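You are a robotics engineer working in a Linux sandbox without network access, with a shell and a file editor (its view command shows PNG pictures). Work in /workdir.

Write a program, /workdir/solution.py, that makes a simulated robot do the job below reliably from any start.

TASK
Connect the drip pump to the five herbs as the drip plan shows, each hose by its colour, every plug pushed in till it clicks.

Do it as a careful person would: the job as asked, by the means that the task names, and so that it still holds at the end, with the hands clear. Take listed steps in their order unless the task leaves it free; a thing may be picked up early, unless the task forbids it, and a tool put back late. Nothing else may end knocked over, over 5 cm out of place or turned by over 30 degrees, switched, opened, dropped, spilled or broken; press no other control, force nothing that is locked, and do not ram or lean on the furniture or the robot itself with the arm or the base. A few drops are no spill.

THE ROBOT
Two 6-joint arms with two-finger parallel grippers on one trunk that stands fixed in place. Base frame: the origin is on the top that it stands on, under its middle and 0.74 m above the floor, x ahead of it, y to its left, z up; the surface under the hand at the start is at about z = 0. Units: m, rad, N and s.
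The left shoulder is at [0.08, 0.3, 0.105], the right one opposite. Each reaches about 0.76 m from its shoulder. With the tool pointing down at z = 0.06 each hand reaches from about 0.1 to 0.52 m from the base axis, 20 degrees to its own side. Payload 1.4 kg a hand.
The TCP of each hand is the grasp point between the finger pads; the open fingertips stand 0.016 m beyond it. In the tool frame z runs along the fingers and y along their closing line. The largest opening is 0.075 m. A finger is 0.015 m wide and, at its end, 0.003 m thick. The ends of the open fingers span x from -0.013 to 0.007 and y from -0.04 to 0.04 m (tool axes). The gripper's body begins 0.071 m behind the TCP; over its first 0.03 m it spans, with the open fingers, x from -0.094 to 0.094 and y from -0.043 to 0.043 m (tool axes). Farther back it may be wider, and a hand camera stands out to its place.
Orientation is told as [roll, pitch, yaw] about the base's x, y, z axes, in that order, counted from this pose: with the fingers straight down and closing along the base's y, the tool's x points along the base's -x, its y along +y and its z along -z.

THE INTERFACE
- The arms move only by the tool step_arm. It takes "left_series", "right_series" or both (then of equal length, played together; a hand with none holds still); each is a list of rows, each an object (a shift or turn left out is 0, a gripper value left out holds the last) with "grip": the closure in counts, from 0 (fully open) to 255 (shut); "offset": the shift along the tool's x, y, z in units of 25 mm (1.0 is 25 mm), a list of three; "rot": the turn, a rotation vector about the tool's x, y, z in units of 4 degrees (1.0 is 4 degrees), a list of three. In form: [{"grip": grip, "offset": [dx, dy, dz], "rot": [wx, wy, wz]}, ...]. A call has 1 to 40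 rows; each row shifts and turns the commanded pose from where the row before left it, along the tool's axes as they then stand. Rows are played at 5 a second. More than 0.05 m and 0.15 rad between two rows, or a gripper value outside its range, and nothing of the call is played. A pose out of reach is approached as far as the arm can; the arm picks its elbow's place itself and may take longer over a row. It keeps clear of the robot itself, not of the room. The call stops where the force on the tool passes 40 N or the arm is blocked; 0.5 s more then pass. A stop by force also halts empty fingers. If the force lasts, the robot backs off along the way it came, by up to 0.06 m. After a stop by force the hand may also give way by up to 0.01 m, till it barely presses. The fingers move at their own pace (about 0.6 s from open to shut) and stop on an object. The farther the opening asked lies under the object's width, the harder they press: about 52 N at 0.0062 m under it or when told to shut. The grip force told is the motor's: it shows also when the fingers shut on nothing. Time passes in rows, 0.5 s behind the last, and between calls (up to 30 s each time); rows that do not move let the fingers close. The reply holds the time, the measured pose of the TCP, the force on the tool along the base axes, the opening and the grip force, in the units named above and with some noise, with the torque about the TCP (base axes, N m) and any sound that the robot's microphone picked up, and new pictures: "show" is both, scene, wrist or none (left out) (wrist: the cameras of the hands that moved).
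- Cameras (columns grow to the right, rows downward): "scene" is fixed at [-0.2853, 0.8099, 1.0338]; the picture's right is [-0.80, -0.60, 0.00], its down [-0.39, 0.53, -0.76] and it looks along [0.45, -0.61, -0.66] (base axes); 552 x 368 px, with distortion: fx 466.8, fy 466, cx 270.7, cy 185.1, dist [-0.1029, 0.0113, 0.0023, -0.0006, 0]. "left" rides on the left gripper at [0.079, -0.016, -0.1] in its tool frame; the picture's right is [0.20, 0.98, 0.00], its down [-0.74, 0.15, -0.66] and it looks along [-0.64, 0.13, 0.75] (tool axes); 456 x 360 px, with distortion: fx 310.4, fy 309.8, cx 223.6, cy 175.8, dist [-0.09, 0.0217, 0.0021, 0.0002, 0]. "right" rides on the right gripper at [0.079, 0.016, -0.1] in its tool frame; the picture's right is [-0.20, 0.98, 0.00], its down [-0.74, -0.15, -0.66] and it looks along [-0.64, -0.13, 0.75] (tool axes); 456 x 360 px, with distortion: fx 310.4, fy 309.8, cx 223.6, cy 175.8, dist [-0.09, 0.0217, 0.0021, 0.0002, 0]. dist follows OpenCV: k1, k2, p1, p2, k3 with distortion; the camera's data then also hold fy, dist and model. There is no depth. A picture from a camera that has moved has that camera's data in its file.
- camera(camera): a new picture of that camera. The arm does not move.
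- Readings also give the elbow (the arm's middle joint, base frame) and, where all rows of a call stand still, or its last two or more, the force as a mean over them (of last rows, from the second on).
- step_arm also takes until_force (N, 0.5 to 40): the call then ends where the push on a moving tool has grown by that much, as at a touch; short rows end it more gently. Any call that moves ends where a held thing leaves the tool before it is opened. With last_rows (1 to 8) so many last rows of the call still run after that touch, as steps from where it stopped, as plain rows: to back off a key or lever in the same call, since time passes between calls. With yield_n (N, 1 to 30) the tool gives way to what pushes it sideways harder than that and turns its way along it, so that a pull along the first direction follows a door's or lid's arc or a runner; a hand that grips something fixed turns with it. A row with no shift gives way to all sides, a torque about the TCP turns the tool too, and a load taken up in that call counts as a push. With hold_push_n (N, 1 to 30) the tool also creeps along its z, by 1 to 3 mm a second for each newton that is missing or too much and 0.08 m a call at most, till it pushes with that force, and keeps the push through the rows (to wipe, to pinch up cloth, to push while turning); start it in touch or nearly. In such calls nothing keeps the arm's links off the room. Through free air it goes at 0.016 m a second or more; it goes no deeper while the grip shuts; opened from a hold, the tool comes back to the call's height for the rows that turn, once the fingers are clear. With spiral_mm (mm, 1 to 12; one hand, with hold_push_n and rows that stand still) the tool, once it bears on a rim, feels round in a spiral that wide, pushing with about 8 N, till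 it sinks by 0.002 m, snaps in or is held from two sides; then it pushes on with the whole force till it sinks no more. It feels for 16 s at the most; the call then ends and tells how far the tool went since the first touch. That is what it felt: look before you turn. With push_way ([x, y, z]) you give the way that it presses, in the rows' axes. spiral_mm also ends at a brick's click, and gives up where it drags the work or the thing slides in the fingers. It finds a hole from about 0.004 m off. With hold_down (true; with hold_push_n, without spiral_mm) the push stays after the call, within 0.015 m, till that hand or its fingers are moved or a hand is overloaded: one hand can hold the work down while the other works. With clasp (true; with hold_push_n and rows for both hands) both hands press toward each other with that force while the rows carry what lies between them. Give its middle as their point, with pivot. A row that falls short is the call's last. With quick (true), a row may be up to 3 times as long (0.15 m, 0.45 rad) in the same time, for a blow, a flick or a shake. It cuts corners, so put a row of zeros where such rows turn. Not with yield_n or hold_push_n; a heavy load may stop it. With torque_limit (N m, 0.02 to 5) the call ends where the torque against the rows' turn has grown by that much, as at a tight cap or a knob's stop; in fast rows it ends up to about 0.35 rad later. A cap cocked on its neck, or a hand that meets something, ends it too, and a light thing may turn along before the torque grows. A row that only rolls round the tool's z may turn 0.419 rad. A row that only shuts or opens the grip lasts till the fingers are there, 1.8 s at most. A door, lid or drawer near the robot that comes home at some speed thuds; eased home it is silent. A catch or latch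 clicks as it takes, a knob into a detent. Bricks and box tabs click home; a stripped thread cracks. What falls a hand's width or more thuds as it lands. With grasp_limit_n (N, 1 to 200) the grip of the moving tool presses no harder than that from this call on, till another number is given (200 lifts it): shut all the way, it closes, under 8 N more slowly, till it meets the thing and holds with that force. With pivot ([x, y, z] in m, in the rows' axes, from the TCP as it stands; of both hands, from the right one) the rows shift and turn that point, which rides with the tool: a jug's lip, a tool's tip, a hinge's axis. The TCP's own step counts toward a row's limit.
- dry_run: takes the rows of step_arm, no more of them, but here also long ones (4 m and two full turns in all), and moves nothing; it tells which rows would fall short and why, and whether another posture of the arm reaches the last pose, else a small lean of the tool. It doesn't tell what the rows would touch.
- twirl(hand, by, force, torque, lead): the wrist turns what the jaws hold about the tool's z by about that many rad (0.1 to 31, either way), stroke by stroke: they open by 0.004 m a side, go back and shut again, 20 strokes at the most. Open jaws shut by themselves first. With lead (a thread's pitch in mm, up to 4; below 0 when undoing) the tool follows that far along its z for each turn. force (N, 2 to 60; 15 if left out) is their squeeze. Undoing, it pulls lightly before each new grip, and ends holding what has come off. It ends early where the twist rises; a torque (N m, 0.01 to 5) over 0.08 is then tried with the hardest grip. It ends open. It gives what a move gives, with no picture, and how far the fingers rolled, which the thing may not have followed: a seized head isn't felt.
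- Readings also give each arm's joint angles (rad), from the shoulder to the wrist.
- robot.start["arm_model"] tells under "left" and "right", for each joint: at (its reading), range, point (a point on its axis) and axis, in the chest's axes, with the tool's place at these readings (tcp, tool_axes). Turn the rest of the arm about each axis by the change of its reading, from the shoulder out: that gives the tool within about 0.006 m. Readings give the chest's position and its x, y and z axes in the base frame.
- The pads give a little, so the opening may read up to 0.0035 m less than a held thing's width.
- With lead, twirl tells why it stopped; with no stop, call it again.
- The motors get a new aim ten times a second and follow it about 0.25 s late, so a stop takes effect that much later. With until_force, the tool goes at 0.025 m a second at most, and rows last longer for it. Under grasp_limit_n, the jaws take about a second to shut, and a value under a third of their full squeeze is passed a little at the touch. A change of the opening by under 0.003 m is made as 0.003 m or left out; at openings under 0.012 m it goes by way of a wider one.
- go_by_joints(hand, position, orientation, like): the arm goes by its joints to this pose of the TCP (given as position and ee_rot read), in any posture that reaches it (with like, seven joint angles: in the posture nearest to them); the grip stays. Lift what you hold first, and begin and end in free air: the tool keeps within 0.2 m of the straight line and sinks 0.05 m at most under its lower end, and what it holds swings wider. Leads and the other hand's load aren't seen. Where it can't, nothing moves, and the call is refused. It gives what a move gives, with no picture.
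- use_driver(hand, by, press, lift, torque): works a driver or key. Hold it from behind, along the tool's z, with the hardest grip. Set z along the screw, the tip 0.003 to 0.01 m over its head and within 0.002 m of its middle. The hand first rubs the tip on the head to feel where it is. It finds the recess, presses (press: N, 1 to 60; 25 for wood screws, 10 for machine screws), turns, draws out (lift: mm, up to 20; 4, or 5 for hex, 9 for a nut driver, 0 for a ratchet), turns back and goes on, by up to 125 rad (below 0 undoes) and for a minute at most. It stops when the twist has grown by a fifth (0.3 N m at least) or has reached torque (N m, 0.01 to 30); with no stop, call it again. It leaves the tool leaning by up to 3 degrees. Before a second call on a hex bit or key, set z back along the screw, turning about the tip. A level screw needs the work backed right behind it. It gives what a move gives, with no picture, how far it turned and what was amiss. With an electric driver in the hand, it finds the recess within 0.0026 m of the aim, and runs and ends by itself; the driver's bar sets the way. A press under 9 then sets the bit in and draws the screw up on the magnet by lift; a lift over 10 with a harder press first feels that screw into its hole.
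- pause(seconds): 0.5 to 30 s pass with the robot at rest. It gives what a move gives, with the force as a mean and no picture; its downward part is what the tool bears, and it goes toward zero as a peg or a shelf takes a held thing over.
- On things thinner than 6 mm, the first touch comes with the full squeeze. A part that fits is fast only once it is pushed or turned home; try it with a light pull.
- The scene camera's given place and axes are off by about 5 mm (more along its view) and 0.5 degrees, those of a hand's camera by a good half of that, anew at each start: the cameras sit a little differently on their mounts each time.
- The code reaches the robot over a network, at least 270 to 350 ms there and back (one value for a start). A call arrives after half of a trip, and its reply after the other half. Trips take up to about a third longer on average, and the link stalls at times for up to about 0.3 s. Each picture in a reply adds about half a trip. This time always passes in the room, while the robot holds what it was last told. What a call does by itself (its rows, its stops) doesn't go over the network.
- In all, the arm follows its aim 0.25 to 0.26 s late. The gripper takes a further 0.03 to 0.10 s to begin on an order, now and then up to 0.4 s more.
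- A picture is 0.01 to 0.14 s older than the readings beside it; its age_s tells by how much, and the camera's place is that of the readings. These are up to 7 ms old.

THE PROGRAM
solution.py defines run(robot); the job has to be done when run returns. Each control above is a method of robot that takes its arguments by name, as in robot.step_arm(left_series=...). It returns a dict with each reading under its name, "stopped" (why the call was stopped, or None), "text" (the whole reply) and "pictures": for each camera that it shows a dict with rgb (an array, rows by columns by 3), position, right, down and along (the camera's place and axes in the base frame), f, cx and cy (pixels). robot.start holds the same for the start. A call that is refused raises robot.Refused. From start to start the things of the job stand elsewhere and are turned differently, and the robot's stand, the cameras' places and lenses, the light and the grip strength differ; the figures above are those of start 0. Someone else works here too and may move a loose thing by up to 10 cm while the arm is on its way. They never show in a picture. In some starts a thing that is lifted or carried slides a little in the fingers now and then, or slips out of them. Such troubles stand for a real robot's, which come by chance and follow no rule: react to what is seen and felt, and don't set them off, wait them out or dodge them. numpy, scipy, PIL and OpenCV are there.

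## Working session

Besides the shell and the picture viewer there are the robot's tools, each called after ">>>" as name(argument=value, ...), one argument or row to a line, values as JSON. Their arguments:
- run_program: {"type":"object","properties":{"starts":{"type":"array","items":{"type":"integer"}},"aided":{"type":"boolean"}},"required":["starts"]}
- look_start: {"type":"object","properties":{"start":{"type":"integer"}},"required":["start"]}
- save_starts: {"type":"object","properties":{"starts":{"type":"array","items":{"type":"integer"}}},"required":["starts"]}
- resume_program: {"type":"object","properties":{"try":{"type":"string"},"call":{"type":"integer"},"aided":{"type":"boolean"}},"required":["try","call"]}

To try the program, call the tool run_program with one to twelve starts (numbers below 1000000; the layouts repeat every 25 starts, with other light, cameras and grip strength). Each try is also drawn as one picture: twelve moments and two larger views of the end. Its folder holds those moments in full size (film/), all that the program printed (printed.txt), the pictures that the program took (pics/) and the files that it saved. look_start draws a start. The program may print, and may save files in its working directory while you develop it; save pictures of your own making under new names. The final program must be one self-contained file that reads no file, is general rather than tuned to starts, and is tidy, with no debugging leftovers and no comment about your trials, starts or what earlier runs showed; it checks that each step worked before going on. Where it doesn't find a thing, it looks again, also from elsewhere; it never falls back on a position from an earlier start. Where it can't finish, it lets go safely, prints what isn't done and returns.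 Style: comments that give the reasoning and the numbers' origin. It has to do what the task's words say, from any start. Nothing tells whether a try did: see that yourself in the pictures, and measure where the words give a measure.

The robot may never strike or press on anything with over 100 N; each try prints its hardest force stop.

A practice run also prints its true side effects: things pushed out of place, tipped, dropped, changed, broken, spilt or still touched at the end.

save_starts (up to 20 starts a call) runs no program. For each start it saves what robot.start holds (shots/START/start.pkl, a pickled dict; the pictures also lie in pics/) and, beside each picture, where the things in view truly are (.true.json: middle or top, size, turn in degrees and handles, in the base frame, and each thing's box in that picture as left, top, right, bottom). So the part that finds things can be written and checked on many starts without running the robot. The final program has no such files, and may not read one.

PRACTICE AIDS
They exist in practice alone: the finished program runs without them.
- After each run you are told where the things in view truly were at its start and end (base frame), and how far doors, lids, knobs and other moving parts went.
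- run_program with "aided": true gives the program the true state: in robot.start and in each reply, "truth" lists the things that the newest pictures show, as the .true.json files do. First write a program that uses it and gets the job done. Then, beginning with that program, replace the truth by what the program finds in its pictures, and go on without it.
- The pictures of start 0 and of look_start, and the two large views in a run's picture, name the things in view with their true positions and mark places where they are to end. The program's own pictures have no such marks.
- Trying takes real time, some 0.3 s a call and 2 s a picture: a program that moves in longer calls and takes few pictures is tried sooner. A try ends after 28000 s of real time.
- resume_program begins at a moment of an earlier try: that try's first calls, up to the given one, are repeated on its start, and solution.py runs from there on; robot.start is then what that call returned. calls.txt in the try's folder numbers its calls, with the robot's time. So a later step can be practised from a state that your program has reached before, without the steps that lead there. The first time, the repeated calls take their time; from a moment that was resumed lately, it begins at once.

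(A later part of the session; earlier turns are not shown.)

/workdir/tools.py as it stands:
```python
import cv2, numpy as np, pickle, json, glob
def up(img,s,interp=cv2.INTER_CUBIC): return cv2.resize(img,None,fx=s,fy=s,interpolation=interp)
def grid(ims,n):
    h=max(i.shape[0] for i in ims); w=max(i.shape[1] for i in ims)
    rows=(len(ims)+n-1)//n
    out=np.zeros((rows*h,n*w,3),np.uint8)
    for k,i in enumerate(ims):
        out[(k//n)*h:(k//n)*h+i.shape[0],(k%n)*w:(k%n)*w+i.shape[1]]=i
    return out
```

View /workdir/tmp/a.png

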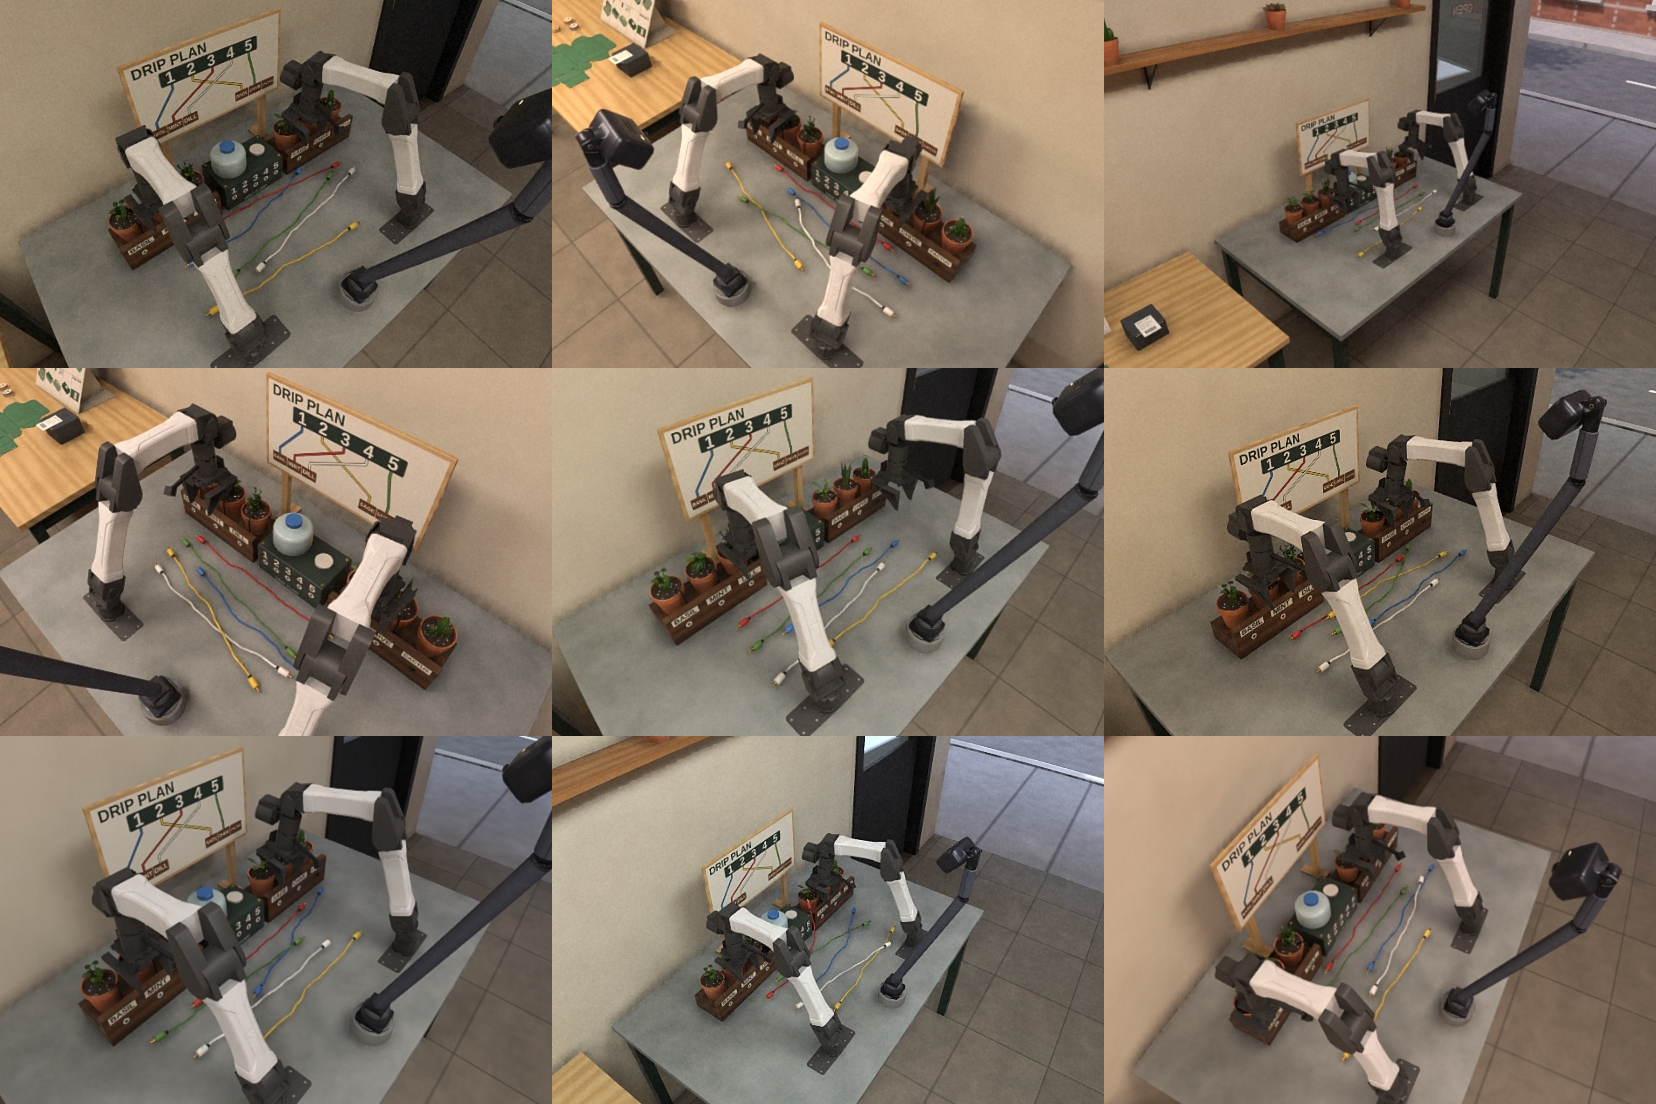

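View /workdir/tmp/b.png

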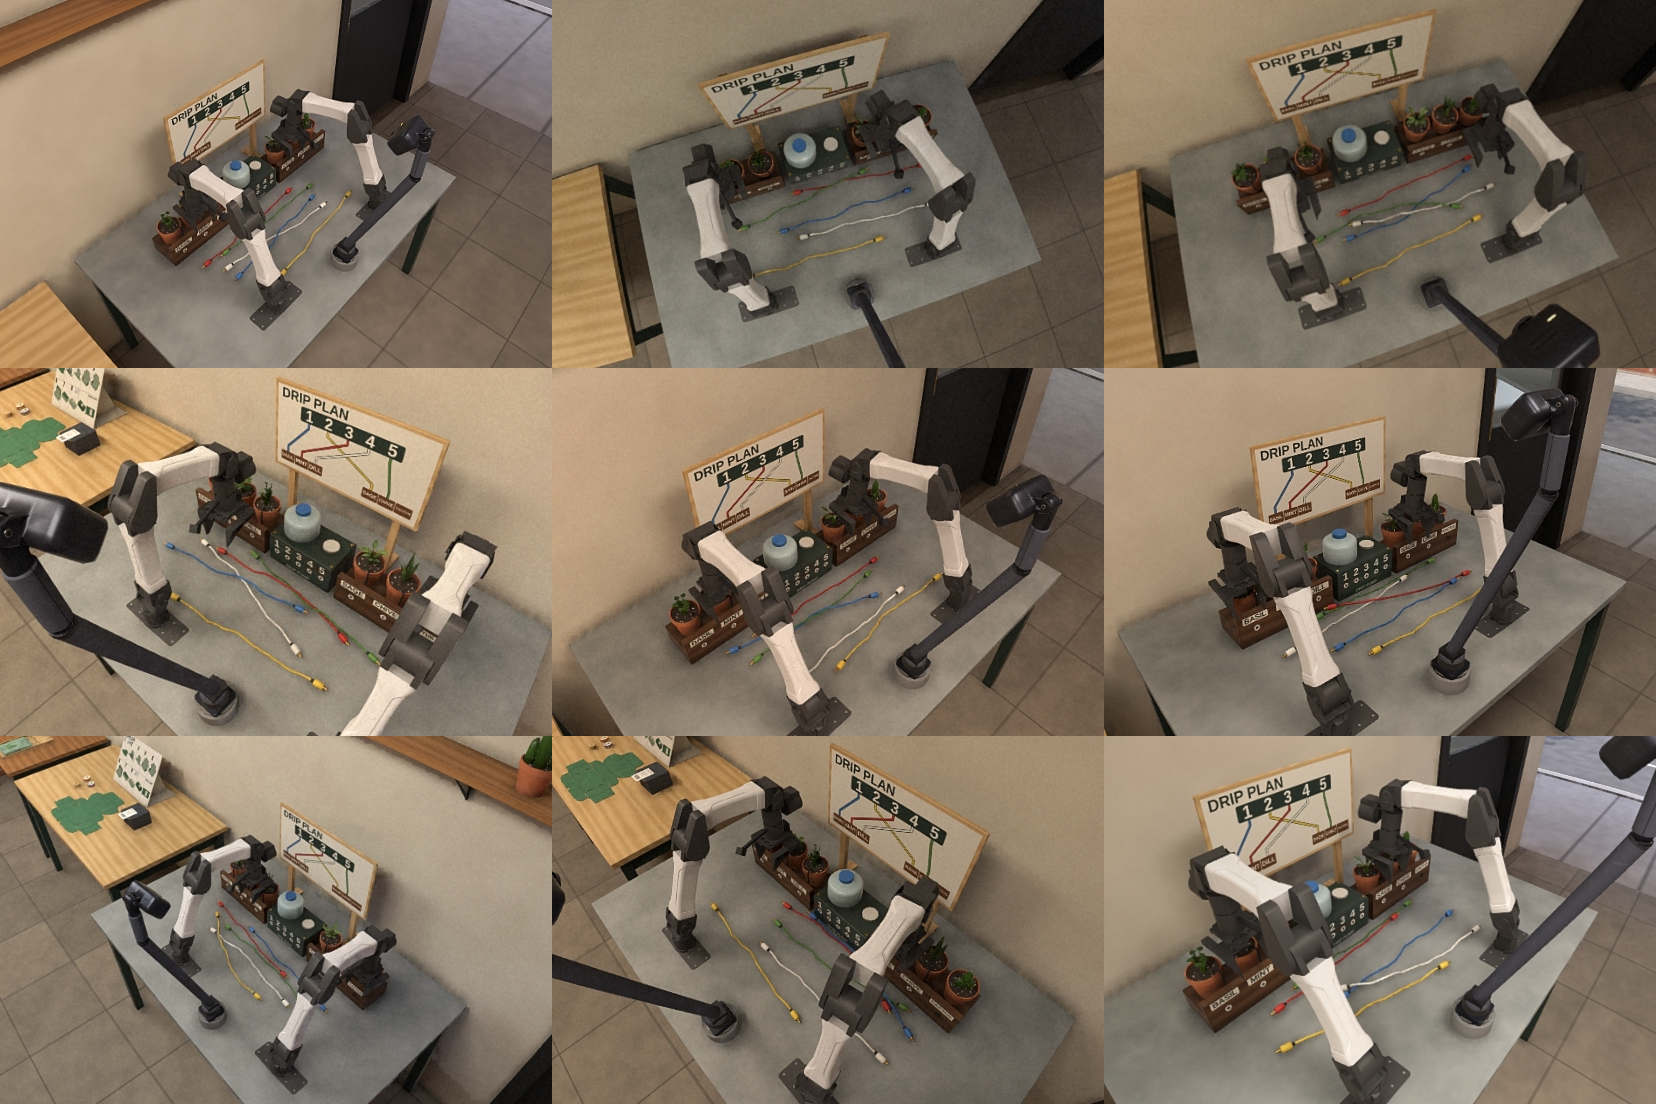

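```bash
cd /workdir; cat > tmp/lay.py <<'EOF'
from tools import *
col={'red':(0,0,255),'green':(0,160,0),'blue':(255,0,0),'yellow':(0,200,220),'white':(150,150,150)}
ims=[]
names=set()
for i in range(25):
    t=json.load(open(f'shots/{i}/pics/000_scene.true.json'))['things']
    d=pickle.load(open(f'shots/{i}/start.pkl','rb'))
    im=np.full((240,360,3),255,np.uint8)
    P=lambda p:(int(180-p[1]*380),int(230-p[0]*380))
    for x in (0.1,0.2,0.3,0.4,0.5): cv2.line(im,P((x,-.5)),P((x,.5)),(220,220,220))
    for y in (-.4,-.3,-.2,-.1,0,.1,.2,.3,.4): cv2.line(im,P((0,y)),P((.6,y)),(220,220,220))
    for s in (1,-1): cv2.circle(im,P((0.06,.3*s)),12,(0,0,0),1)
    for o in t:
        names.add(o['name'])
        c=col[o['name'].split()[0]]
        if 'plug' in o['name']: cv2.circle(im,P(o['centre']),5,c,-1)
        else: cv2.polylines(im,[np.array([P(q) for q in o['corners']])],True,c,1)
    cv2.putText(im,str(i),(5,20),0,.7,(0,0,0),2)
    ims.append(im)
    print(i,len(t),d['left_ft_force'],d['right_ft_force'],d['left_ee_rot'],d['right_ee_rot'])
print(names)
cv2.imwrite('tmp/a.png',grid(ims,5))
EOF
PYTHONPATH=. python3 tmp/lay.py; python3 -c "
from tools import *
cv2.imwrite('tmp/b.png',grid([cv2.imread(f'shots/{i}/pics/000_{c}.png') for i in (3,5,9,11,18,21) for c in ('right','left')],4))"
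```

```text
Traceback (most recent call last):
  File "/workdir/tmp/lay.py", line 1, in <module>
    from tools import *
  File "/workdir/tools.py", line 1, in <module>
    import cv2, numpy as np, pickle, json, glob
ModuleNotFoundError: No module named 'cv2'
```

View /workdir/tmp/a.png

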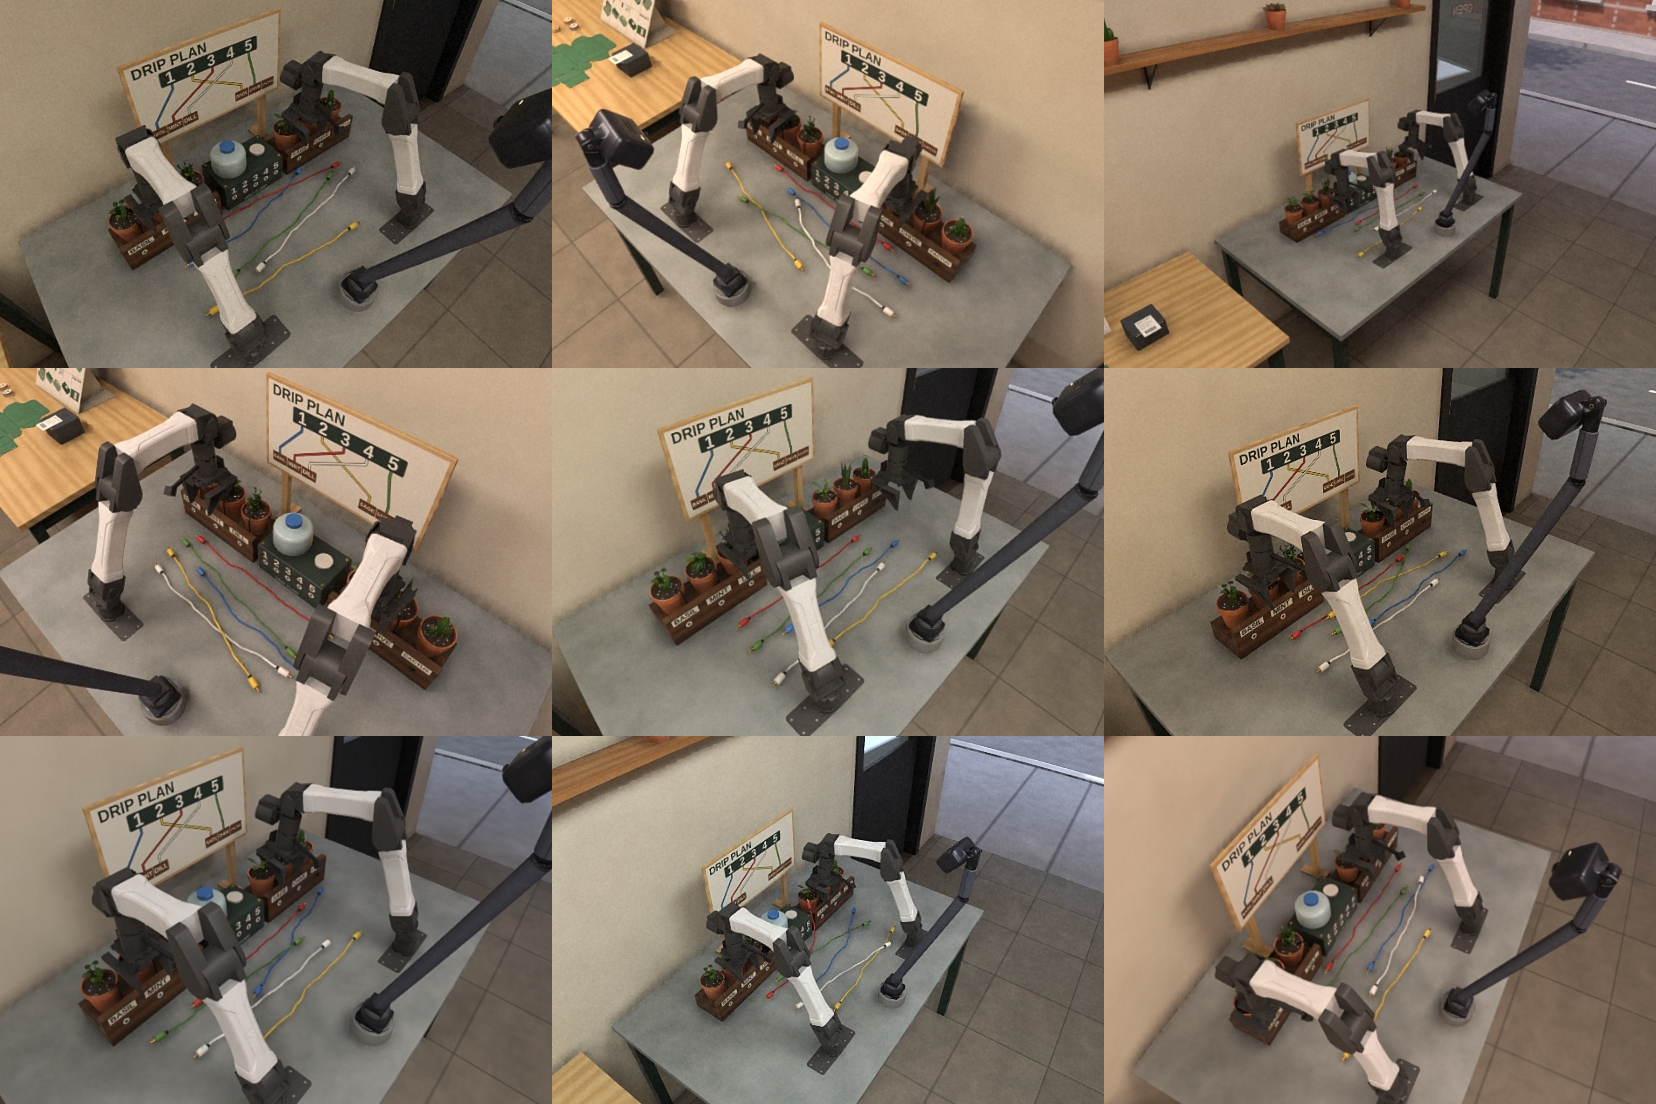

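View /workdir/tmp/b.png

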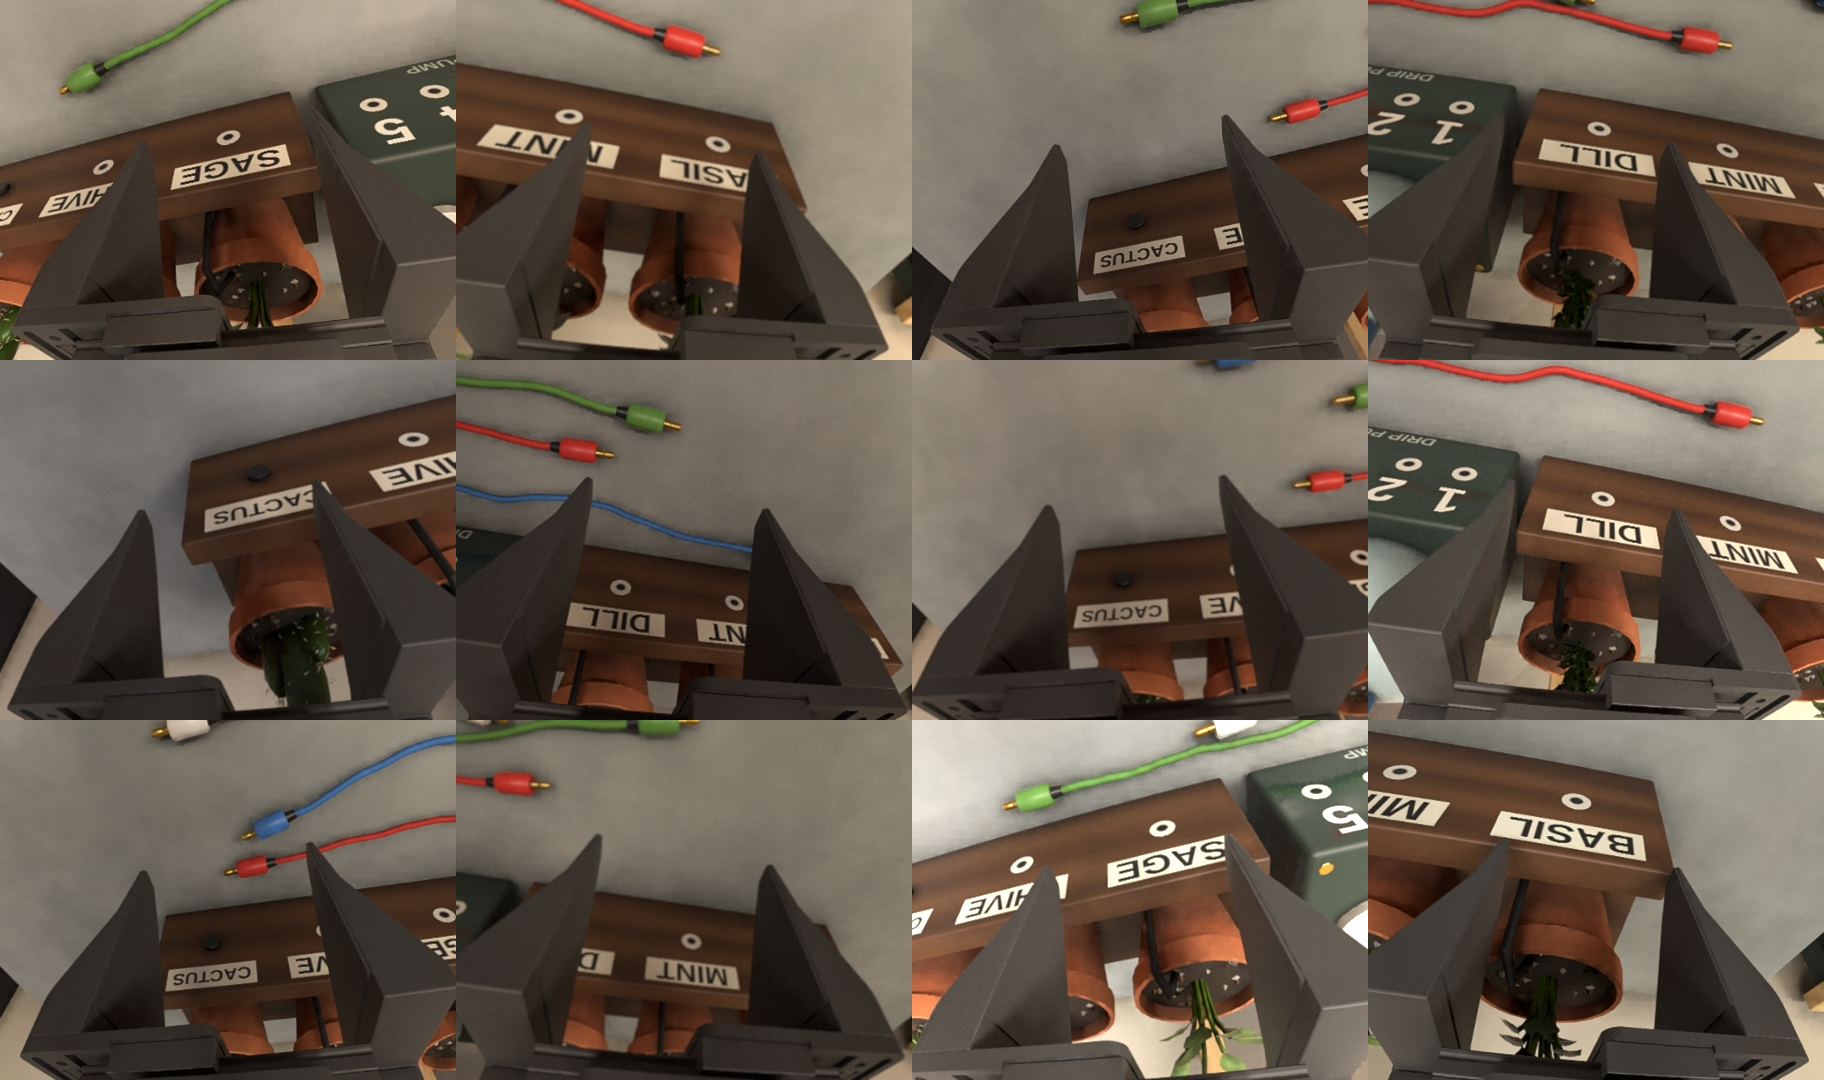

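```bash
cd /workdir; echo $PYTHONPATH; cp tmp/lay.py lay.py; python3 lay.py; rm lay.py
```

```text
0 14 [0.9, 0.4, 0.6] [-5.3, 14.2, 9.4] [-0.007, -0.007, 0.007] [0.003, -0.138, 0.031]
1 14 [-1.9, -0.5, -1.5] [-3.6, 10.4, 7.6] [-0.009, -0.007, 0.01] [-0.01, -0.141, 0.031]
2 12 [-1.1, 0.0, -0.6] [-4.4, 10.9, 8.9] [-0.009, -0.009, 0.009] [0.004, -0.139, 0.035]
3 14 [-0.7, 0.3, -0.1] [-1.5, -0.4, -0.5] [-0.007, -0.007, 0.007] [0.009, -0.003, 0.009]
4 13 [-1.3, 0.6, -0.2] [-1.2, -1.5, -0.7] [-0.009, -0.007, 0.005] [0.009, -0.003, 0.011]
5 15 [-1.8, 0.1, 0.0] [-0.8, 0.9, -0.4] [-0.009, -0.005, -0.007] [0.009, -0.005, 0.011]
6 15 [-0.8, -0.9, -0.4] [-4.3, 6.5, 5.5] [-0.009, -0.007, 0.007] [-0.017, -0.135, 0.021]
7 15 [-0.5, 0.8, -0.1] [-4.2, 8.5, 7.0] [-0.011, -0.009, 0.009] [-0.023, -0.138, 0.023]
8 15 [-1.4, -0.2, -0.1] [-3.9, 4.8, 4.5] [-0.01, -0.009, 0.009] [-0.019, -0.103, 0.035]
9 9 [-1.1, -0.3, 0.0] [-1.3, -0.3, -0.2] [-0.009, -0.005, 0.009] [0.007, -0.007, 0.009]
10 14 [-0.3, -0.3, 0.1] [-3.4, 0.2, 8.5] [-0.007, -0.005, 0.007] [-0.101, -0.141, -0.007]
11 15 [-2.0, 0.5, 0.7] [0.0, 1.0, 0.4] [-0.009, -0.007, -0.009] [0.007, -0.005, -0.009]
12 15 [0.0, -0.8, -0.8] [-5.5, 11.9, 8.9] [-0.009, -0.009, 0.011] [0.009, -0.141, 0.033]
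13 14 [-0.5, 0.1, -1.0] [-5.7, 12.7, 10.6] [-0.009, -0.007, 0.009] [0.021, -0.134, 0.044]
14 14 [-0.5, -0.2, 0.0] [-5.9, 13.3, 8.9] [-0.011, -0.021, 0.009] [0.009, -0.142, 0.035]
15 14 [-1.9, 0.2, -0.5] [-0.5, 0.7, 1.9] [-0.011, -0.007, 0.007] [0.016, -0.007, -0.004]
16 15 [-1.6, 0.2, 0.3] [-6.4, 15.5, 10.1] [-0.01, -0.012, 0.007] [0.03, -0.141, 0.046]
17 13 [-0.9, 0.2, -0.8] [-4.9, 14.0, 9.2] [-0.009, -0.009, 0.009] [0.0, -0.138, 0.03]
18 15 [-0.8, -0.8, 0.0] [-1.4, -0.1, -0.5] [-0.01, -0.007, 0.007] [0.009, -0.005, -0.011]
19 15 [-0.8, -0.2, 0.3] [-1.6, -0.1, 0.1] [-0.01, -0.007, 0.009] [0.018, -0.033, 0.003]
20 14 [0.1, 0.0, 0.0] [-4.5, 9.4, 7.4] [-0.009, -0.009, 0.007] [-0.002, -0.136, 0.033]
21 14 [-0.2, -0.6, 3.3] [-0.2, 0.5, 0.1] [-0.026, -0.148, -0.007] [0.007, 0.002, -0.005]
22 14 [-0.4, -0.6, -0.6] [-1.2, -0.1, -0.1] [-0.009, -0.007, 0.009] [0.007, -0.009, -0.007]
23 15 [-0.5, -0.2, -0.7] [-6.0, 14.4, 10.4] [-0.01, -0.005, 0.005] [0.03, -0.138, 0.043]
24 15 [-0.3, 0.4, -0.5] [-5.7, 15.3, 11.0] [-0.011, -0.044, 0.007] [0.007, -0.135, 0.033]
{'green hose', 'white plug', 'blue hose', 'yellow hose', 'red hose', 'green plug', 'red plug', 'blue plug', 'white hose', 'yellow plug'}
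```

View /workdir/tmp/a.png

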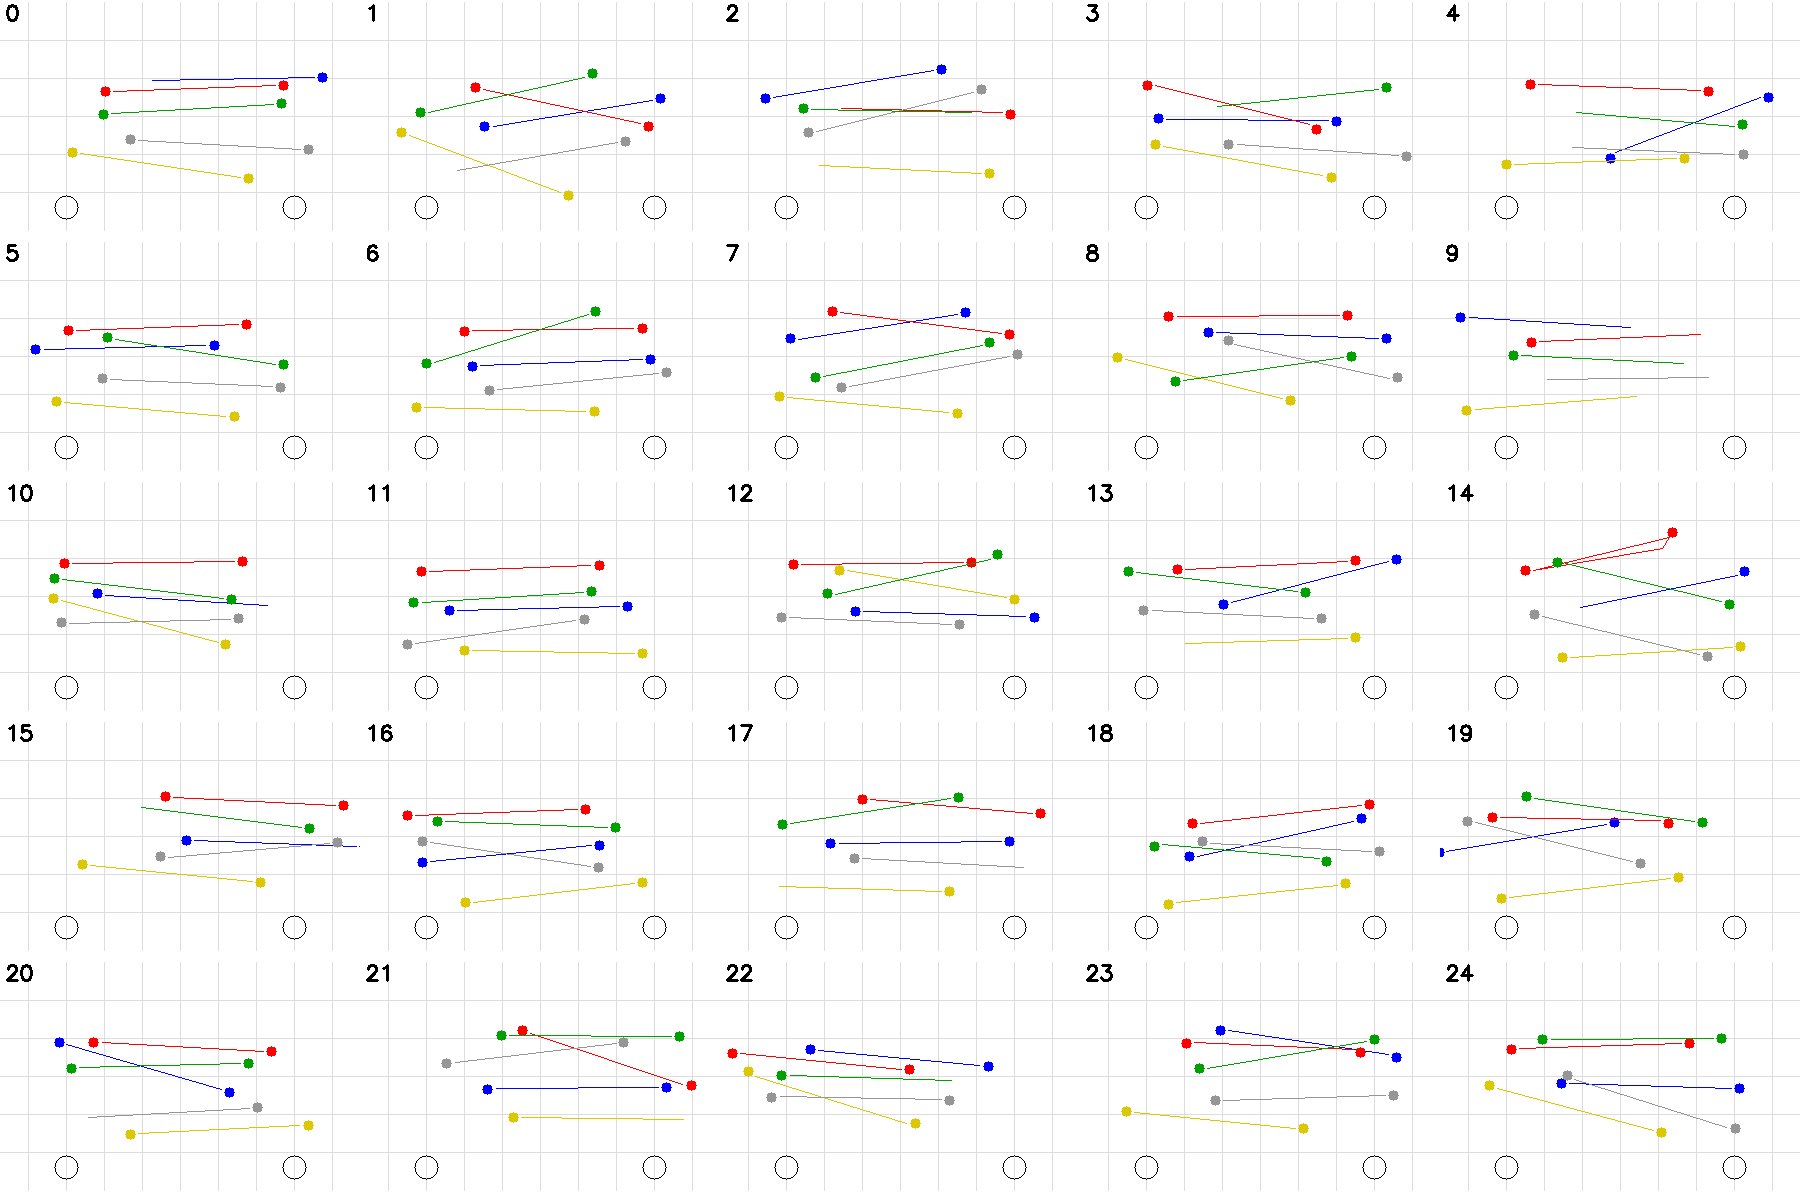

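```bash
cd /workdir; python3 -c "
import json
for o in json.load(open('shots/14/pics/000_scene.true.json'))['things']:
    if 'red' in o['name']: print(o)
for i in range(25):
    for o in json.load(open(f'shots/{i}/pics/000_scene.true.json'))['things']:
        if 'plug' in o['name'] and (o['centre'][2]>0.009 or o['tilt']!=90): print(i,o)
"
mkdir -p dev; cat > dev/base0.py <<'EOF'
import numpy as np, cv2, pickle, time
from scipy.spatial.transform import Rotation as Rot
R0=np.diag([-1.,1.,-1.])
def rpy2R(r): return Rot.from_euler('xyz',r).as_matrix()@R0
def R2rpy(R): return Rot.from_matrix(R@R0.T).as_euler('xyz')
def rv(v): return Rot.from_rotvec(v).as_matrix()
def toolR(yaw,tilt): return rpy2R([0,-np.radians(tilt),np.radians(yaw)])
def pose(r,h): return np.array(r[h+'_position']),rpy2R(r[h+'_ee_rot'])
def rows_to(p0,Ra,p1,Rb,step=0.03,ang=0.12,n=None,grip=None):
    w=Rot.from_matrix(Ra.T@Rb).as_rotvec()
    if n is None: n=max(1,int(np.ceil(max(np.linalg.norm(p1-p0)/step,np.linalg.norm(w)/ang))))
    rows=[];R=Ra
    for k in range(n):
        row={'offset':(R.T@(p1-p0)/n/0.025).tolist(),'rot':(w/n/np.radians(4)).tolist()}
        if grip is not None: row['grip']=grip
        rows.append(row); R=R@rv(w/n)
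    return rows
class Kin:
    def __init__(s,start,h):
        m=start['arm_model'][h]
        s.idx=[0,1,3,4,5,6]
        c=np.array(start['chest position'])
        s.at=np.array(m['at'])[s.idx]; s.rng=np.array(m['range'])[s.idx]
        s.pt=np.array(m['point'])[s.idx]+c; s.ax=np.array(m['axis'])[s.idx]
        s.ax/=np.linalg.norm(s.ax,axis=1)[:,None]
        s.tcp=np.array(m['tcp'])+c; s.R=Rot.from_matrix(np.array(m['tool_axes']).T).as_matrix()
    def fk(s,q):
        R=np.eye(3);t=np.zeros(3);P=[];A=[]
        for i in range(6):
            P.append(R@s.pt[i]+t);A.append(R@s.ax[i])
            Ri=cv2.Rodrigues(s.ax[i]*(q[i]-s.at[i]))[0]
            t=R@(s.pt[i]-Ri@s.pt[i])+t;R=R@Ri
        return R@s.tcp+t,R@s.R,np.array(P),np.array(A)
    def ik(s,p,R,q0=None,it=60):
        q=np.array(s.at if q0 is None else q0,float)
        for k in range(it):
            pp,RR,P,A=s.fk(q)
            e=np.r_[p-pp,0.2*cv2.Rodrigues(R@RR.T)[0].ravel()]
            if np.linalg.norm(e)<1e-4: break
            J=np.vstack([np.cross(A,pp-P).T,0.2*A.T])
            dq=np.linalg.solve(J.T@J+1e-4*np.eye(6),J.T@e)
            q=np.clip(q+dq*min(1,0.5/np.abs(dq).max()),s.rng[:,0],s.rng[:,1])
        return q,np.linalg.norm(e)
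EOF
cat > tmp/k.py <<'EOF'
from dev.base0 import *
np.set_printoptions(precision=2,suppress=True)
d=pickle.load(open('shots/3/start.pkl','rb'))
k=Kin(d,'left')
for p,yaw,t in [((.25,.25,.2),0,20),((.25,.25,.2),0,0),((.25,.2,.25),-20,10),((.25,.1,.1),-10,35),((.25,.1,.25),-10,50),((.4,-.06,.04),0,30),((.4,.36,.04),0,30),((.4,-.16,.04),0,30),((.3,.2,.02),90,30),((.2,.28,.02),90,30),((.13,.25,.02),90,30),((.25,.1,.02),90,30),((.25,-.2,.02),-90,30),((.25,-.3,.02),-90,30)]:
    q,e=k.ik(np.array(p),toolR(yaw,t)); print(p,yaw,t,q,round(e,4))
EOF
python3 tmp/k.py
```

```text
{'name': 'red hose', 'centre': [0.384, 0.026, 0.023], 'corners': [[0.455, -0.129, 0.107], [0.366, 0.228, 0.008], [0.366, 0.228, 0.008], [0.425, -0.111, 0.067]], 'top_z': 0.107, 'box': [222, 175, 264, 255]}
{'name': 'red plug', 'centre': [0.367, 0.25, 0.008], 'size': [0.016, 0.016, 0.047], 'yaw': 20.0, 'tilt': 90, 'foot_top_z': [0.0, 0.016], 'box': [213, 255, 223, 264]}
{'name': 'red plug', 'centre': [0.468, -0.138, 0.123], 'size': [0.016, 0.016, 0.047], 'yaw': 112.0, 'tilt': 135, 'foot_top_z': [0.099, 0.147], 'box': [254, 163, 259, 175]}
1 {'name': 'yellow plug', 'centre': [0.257, 0.364, 0.008], 'size': [0.016, 0.016, 0.047], 'yaw': -22.0, 'tilt': 89, 'foot_top_z': [-0.003, 0.019], 'box': [188, 307, 207, 318]}
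1 {'name': 'yellow plug', 'centre': [0.091, -0.075, 0.008], 'size': [0.016, 0.016, 0.047], 'yaw': 158.0, 'tilt': 89, 'foot_top_z': [-0.003, 0.019], 'box': [344, 233, 358, 241]}
1 {'name': 'green plug', 'centre': [0.411, -0.137, 0.008], 'size': [0.016, 0.016, 0.047], 'yaw': -69.0, 'tilt': 89, 'foot_top_z': [0.0, 0.016], 'box': [276, 167, 283, 178]}
2 {'name': 'red plug', 'centre': [0.304, -0.29, 0.01], 'size': [0.016, 0.016, 0.047], 'yaw': -20.0, 'tilt': 80, 'foot_top_z': [-0.005, 0.025], 'box': [314, 164, 322, 170]}
3 {'name': 'red plug', 'centre': [0.265, -0.148, 0.008], 'size': [0.016, 0.016, 0.047], 'yaw': -124.0, 'tilt': 87, 'foot_top_z': [-0.001, 0.017], 'box': [294, 206, 305, 211]}
4 {'name': 'blue plug', 'centre': [0.188, 0.025, 0.013], 'size': [0.016, 0.016, 0.047], 'yaw': 25.0, 'tilt': 90, 'foot_top_z': [0.005, 0.022], 'box': [302, 218, 314, 231]}
5 {'name': 'green plug', 'centre': [0.35, 0.19, 0.008], 'size': [0.016, 0.016, 0.047], 'yaw': -102.0, 'tilt': 87, 'foot_top_z': [-0.001, 0.017], 'box': [229, 190, 240, 201]}
6 {'name': 'green plug', 'centre': [0.417, -0.147, 0.009], 'size': [0.016, 0.016, 0.047], 'yaw': -68.0, 'tilt': 86, 'foot_top_z': [-0.001, 0.018], 'box': [267, 175, 273, 184]}
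7 {'name': 'red plug', 'centre': [0.357, -0.287, 0.008], 'size': [0.016, 0.016, 0.047], 'yaw': 172.0, 'tilt': 91, 'foot_top_z': [0.0, 0.017], 'box': [330, 161, 342, 168]}
8 {'name': 'white plug', 'centre': [0.342, 0.084, 0.008], 'size': [0.016, 0.016, 0.047], 'yaw': -64.0, 'tilt': 89, 'foot_top_z': [0.0, 0.017], 'box': [243, 197, 249, 208]}
8 {'name': 'green plug', 'centre': [0.232, 0.223, 0.009], 'size': [0.016, 0.016, 0.047], 'yaw': -107.0, 'tilt': 87, 'foot_top_z': [-0.001, 0.018], 'box': [185, 196, 197, 204]}
12 {'name': 'green plug', 'centre': [0.408, -0.256, 0.008], 'size': [0.016, 0.016, 0.047], 'yaw': -65.0, 'tilt': 89, 'foot_top_z': [0.0, 0.016], 'box': [301, 175, 306, 183]}
13 {'name': 'green plug', 'centre': [0.308, -0.121, 0.008], 'size': [0.016, 0.016, 0.047], 'yaw': -97.0, 'tilt': 89, 'foot_top_z': [0.0, 0.016], 'box': [292, 200, 305, 210]}
14 {'name': 'blue plug', 'centre': [0.365, -0.327, 0.008], 'size': [0.016, 0.016, 0.047], 'yaw': 19.0, 'tilt': 91, 'foot_top_z': [-0.001, 0.017]}
14 {'name': 'red plug', 'centre': [0.468, -0.138, 0.123], 'size': [0.016, 0.016, 0.047], 'yaw': 112.0, 'tilt': 135, 'foot_top_z': [0.099, 0.147], 'box': [254, 163, 259, 175]}
14 {'name': 'white plug', 'centre': [0.14, -0.23, 0.008], 'size': [0.016, 0.016, 0.047], 'yaw': -110.0, 'tilt': 89, 'foot_top_z': [0.0, 0.016], 'box': [332, 205, 341, 211]}
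14 {'name': 'green plug', 'centre': [0.277, -0.289, 0.008], 'size': [0.016, 0.016, 0.047], 'yaw': 157.0, 'tilt': 92, 'foot_top_z': [-0.003, 0.02], 'box': [310, 184, 319, 190]}
15 {'name': 'white plug', 'centre': [0.283, -0.415, 0.008], 'size': [0.016, 0.016, 0.047], 'yaw': -94.0, 'tilt': 88, 'foot_top_z': [-0.001, 0.017], 'box': [315, 139, 320, 147]}
17 {'name': 'green plug', 'centre': [0.401, -0.155, 0.008], 'size': [0.016, 0.016, 0.047], 'yaw': -83.0, 'tilt': 87, 'foot_top_z': [-0.001, 0.018], 'box': [305, 167, 317, 175]}
18 {'name': 'green plug', 'centre': [0.232, -0.176, 0.008], 'size': [0.016, 0.016, 0.047], 'yaw': -115.0, 'tilt': 88, 'foot_top_z': [0.0, 0.017], 'box': [345, 203, 360, 209]}
20 {'name': 'blue plug', 'centre': [0.256, -0.129, 0.008], 'size': [0.016, 0.016, 0.047], 'yaw': -117.0, 'tilt': 88, 'foot_top_z': [0.0, 0.017], 'box': [315, 224, 330, 231]}
21 {'name': 'red plug', 'centre': [0.275, -0.398, 0.008], 'size': [0.016, 0.016, 0.047], 'yaw': -9.0, 'tilt': 91, 'foot_top_z': [-0.003, 0.02], 'box': [356, 202, 368, 209]}
22 {'name': 'yellow plug', 'centre': [0.311, 0.398, 0.009], 'size': [0.016, 0.016, 0.047], 'yaw': -147.0, 'tilt': 84, 'foot_top_z': [-0.001, 0.019], 'box': [215, 175, 220, 182]}
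22 {'name': 'white plug', 'centre': [0.244, 0.337, 0.008], 'size': [0.016, 0.016, 0.047], 'yaw': 105.0, 'tilt': 91, 'foot_top_z': [0.0, 0.016], 'box': [209, 191, 217, 198]}
23 {'name': 'blue plug', 'centre': [0.42, 0.104, 0.009], 'size': [0.016, 0.016, 0.047], 'yaw': -172.0, 'tilt': 94, 'foot_top_z': [-0.003, 0.022], 'box': [255, 175, 266, 185]}
23 {'name': 'blue plug', 'centre': [0.35, -0.358, 0.008], 'size': [0.016, 0.016, 0.047], 'yaw': -19.0, 'tilt': 92, 'foot_top_z': [-0.003, 0.02], 'box': [351, 290, 363, 306]}
23 {'name': 'red plug', 'centre': [0.385, 0.193, 0.01], 'size': [0.016, 0.016, 0.047], 'yaw': -19.0, 'tilt': 95, 'foot_top_z': [-0.001, 0.021], 'box': [229, 165, 241, 174]}
24 {'name': 'blue plug', 'centre': [0.279, 0.154, 0.008], 'size': [0.016, 0.016, 0.047], 'yaw': 86.0, 'tilt': 91, 'foot_top_z': [0.0, 0.016], 'box': [240, 255, 246, 263]}
24 {'name': 'white plug', 'centre': [0.302, 0.139, 0.009], 'size': [0.016, 0.016, 0.047], 'yaw': -148.0, 'tilt': 86, 'foot_top_z': [-0.001, 0.019], 'box': [236, 248, 246, 255]}
(0.25, 0.25, 0.2) 0 20 [ 0.28 -0.38  1.82  1.36  1.67  0.26] 0.0
(0.25, 0.25, 0.2) 0 0 [ 0.21 -0.08  1.6   1.54  1.57  0.21] 0.0281
(0.25, 0.2, 0.25) -20 10 [ 0.48 -0.08  1.35  1.54  1.59  0.13] 0.0502
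(0.25, 0.1, 0.1) -10 35 [ 0.96 -0.28  2.21  0.75  1.99  0.69] 0.0
(0.25, 0.1, 0.25) -10 50 [ 1.1  -0.35  1.76  1.11  2.23  0.71] 0.0
(0.4, -0.06, 0.04) 0 30 [0.88 0.7  1.24 0.85 1.97 0.81] 0.0
(0.4, 0.36, 0.04) 0 30 [-0.2   0.05  2.16  0.42  1.47 -0.17] 0.0
(0.4, -0.16, 0.04) 0 30 [1.   1.09 0.56 1.17 2.   0.93] 0.0152
(0.3, 0.2, 0.02) 90 30 [0.54 0.2  2.05 1.18 2.01 2.06] 0.0245
(0.2, 0.28, 0.02) 90 30 [ 0.44 -0.31  2.52  1.17  2.04  2.06] 0.0009
(0.13, 0.25, 0.02) 90 30 [ 0.9  -0.43  2.6   1.39  1.89  2.06] 0.098
(0.25, 0.1, 0.02) 90 30 [0.9  0.33 1.88 1.35 1.89 2.06] 0.0979
(0.25, -0.2, 0.02) -90 30 [ 1.18  0.8   1.17  0.69  1.38 -0.35] 0.0
(0.25, -0.3, 0.02) -90 30 [ 1.24  1.4   0.03  1.18  1.41 -0.29] 0.0339
```

```bash
cd /workdir; cat > dev/e1.py <<'EOF'

def run(robot):
    log=[]
    r=robot.start
    cmd={h:pose(r,h) for h in ('left','right')}
    def go(tag,show='both',**tg):
        nonlocal r
        n=max(len(rows_to(*cmd[h],np.array(p),R)) for h,(p,R) in tg.items())
        kw={h+'_series':rows_to(*cmd[h],np.array(p),R,n=n)+[{},{}] for h,(p,R) in tg.items()}
        r=robot.step_arm(show=show,**kw)
        for h,(p,R) in tg.items():
            cmd[h]=(np.array(p),R)
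            pp,RR=pose(r,h)
            print(tag,h,'t',r['time'],'err',np.round((pp-p)*1000,1),np.round(np.degrees(Rot.from_matrix(RR@R.T).as_rotvec()),2),r[h+'_ft_force'],r['stopped'])
        log.append((tag,dict(cmd),r))
    go('back',left=((.27,.27,.16),toolR(0,10)),right=((.27,-.27,.16),toolR(0,10)))
    print(r['text'])
    print(robot.dry_run(left_series=[{'offset':[0,0,0]}]))
    go('a',left=((.25,.3,.12),toolR(0,25)),right=((.25,-.3,.12),toolR(0,25)))
    go('b',left=((.3,.2,.1),toolR(0,30)),right=((.3,-.2,.1),toolR(0,30)))
    go('c',left=((.3,.02,.1),toolR(0,30)),right=((.2,-.35,.15),toolR(0,30)))
    go('d',left=((.34,.0,.06),toolR(0,30)))
    go('e',left=((.25,.0,.25),toolR(0,60)))
    go('f',left=((.22,.1,.2),toolR(-60,10)))
    go('g',left=((.2,.35,.15),toolR(0,30)),right=((.3,-.02,.1),toolR(0,30)))
    go('h',right=((.34,-.1,.06),toolR(0,30)))
    go('i',right=((.25,.0,.25),toolR(0,60)))
    go('j',right=((.3,-.35,.2),toolR(70,30)))
    r=robot.go_by_joints(hand='right',position=[.25,-.3,.15],orientation=[0,-.5,0]); print(r['text'])
    r=robot.step_arm(right_series=[{'grip':255}],show='wrist'); log.append(('shut',dict(cmd),r)); print(r['text'])
    r=robot.step_arm(right_series=[{'grip':200}],show='wrist'); log.append(('200',dict(cmd),r)); print(r['right_finger_gap'])
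    r=robot.step_arm(right_series=[{'grip':160}],show='wrist'); log.append(('160',dict(cmd),r)); print(r['right_finger_gap'])
    r=robot.step_arm(right_series=[{'grip':100}],show='wrist'); log.append(('100',dict(cmd),r)); print(r['right_finger_gap'])
    pickle.dump((robot.start,log),open('log.pkl','wb'))
EOF
cat dev/base0.py dev/e1.py > solution.py
```

```text
(no output)
```

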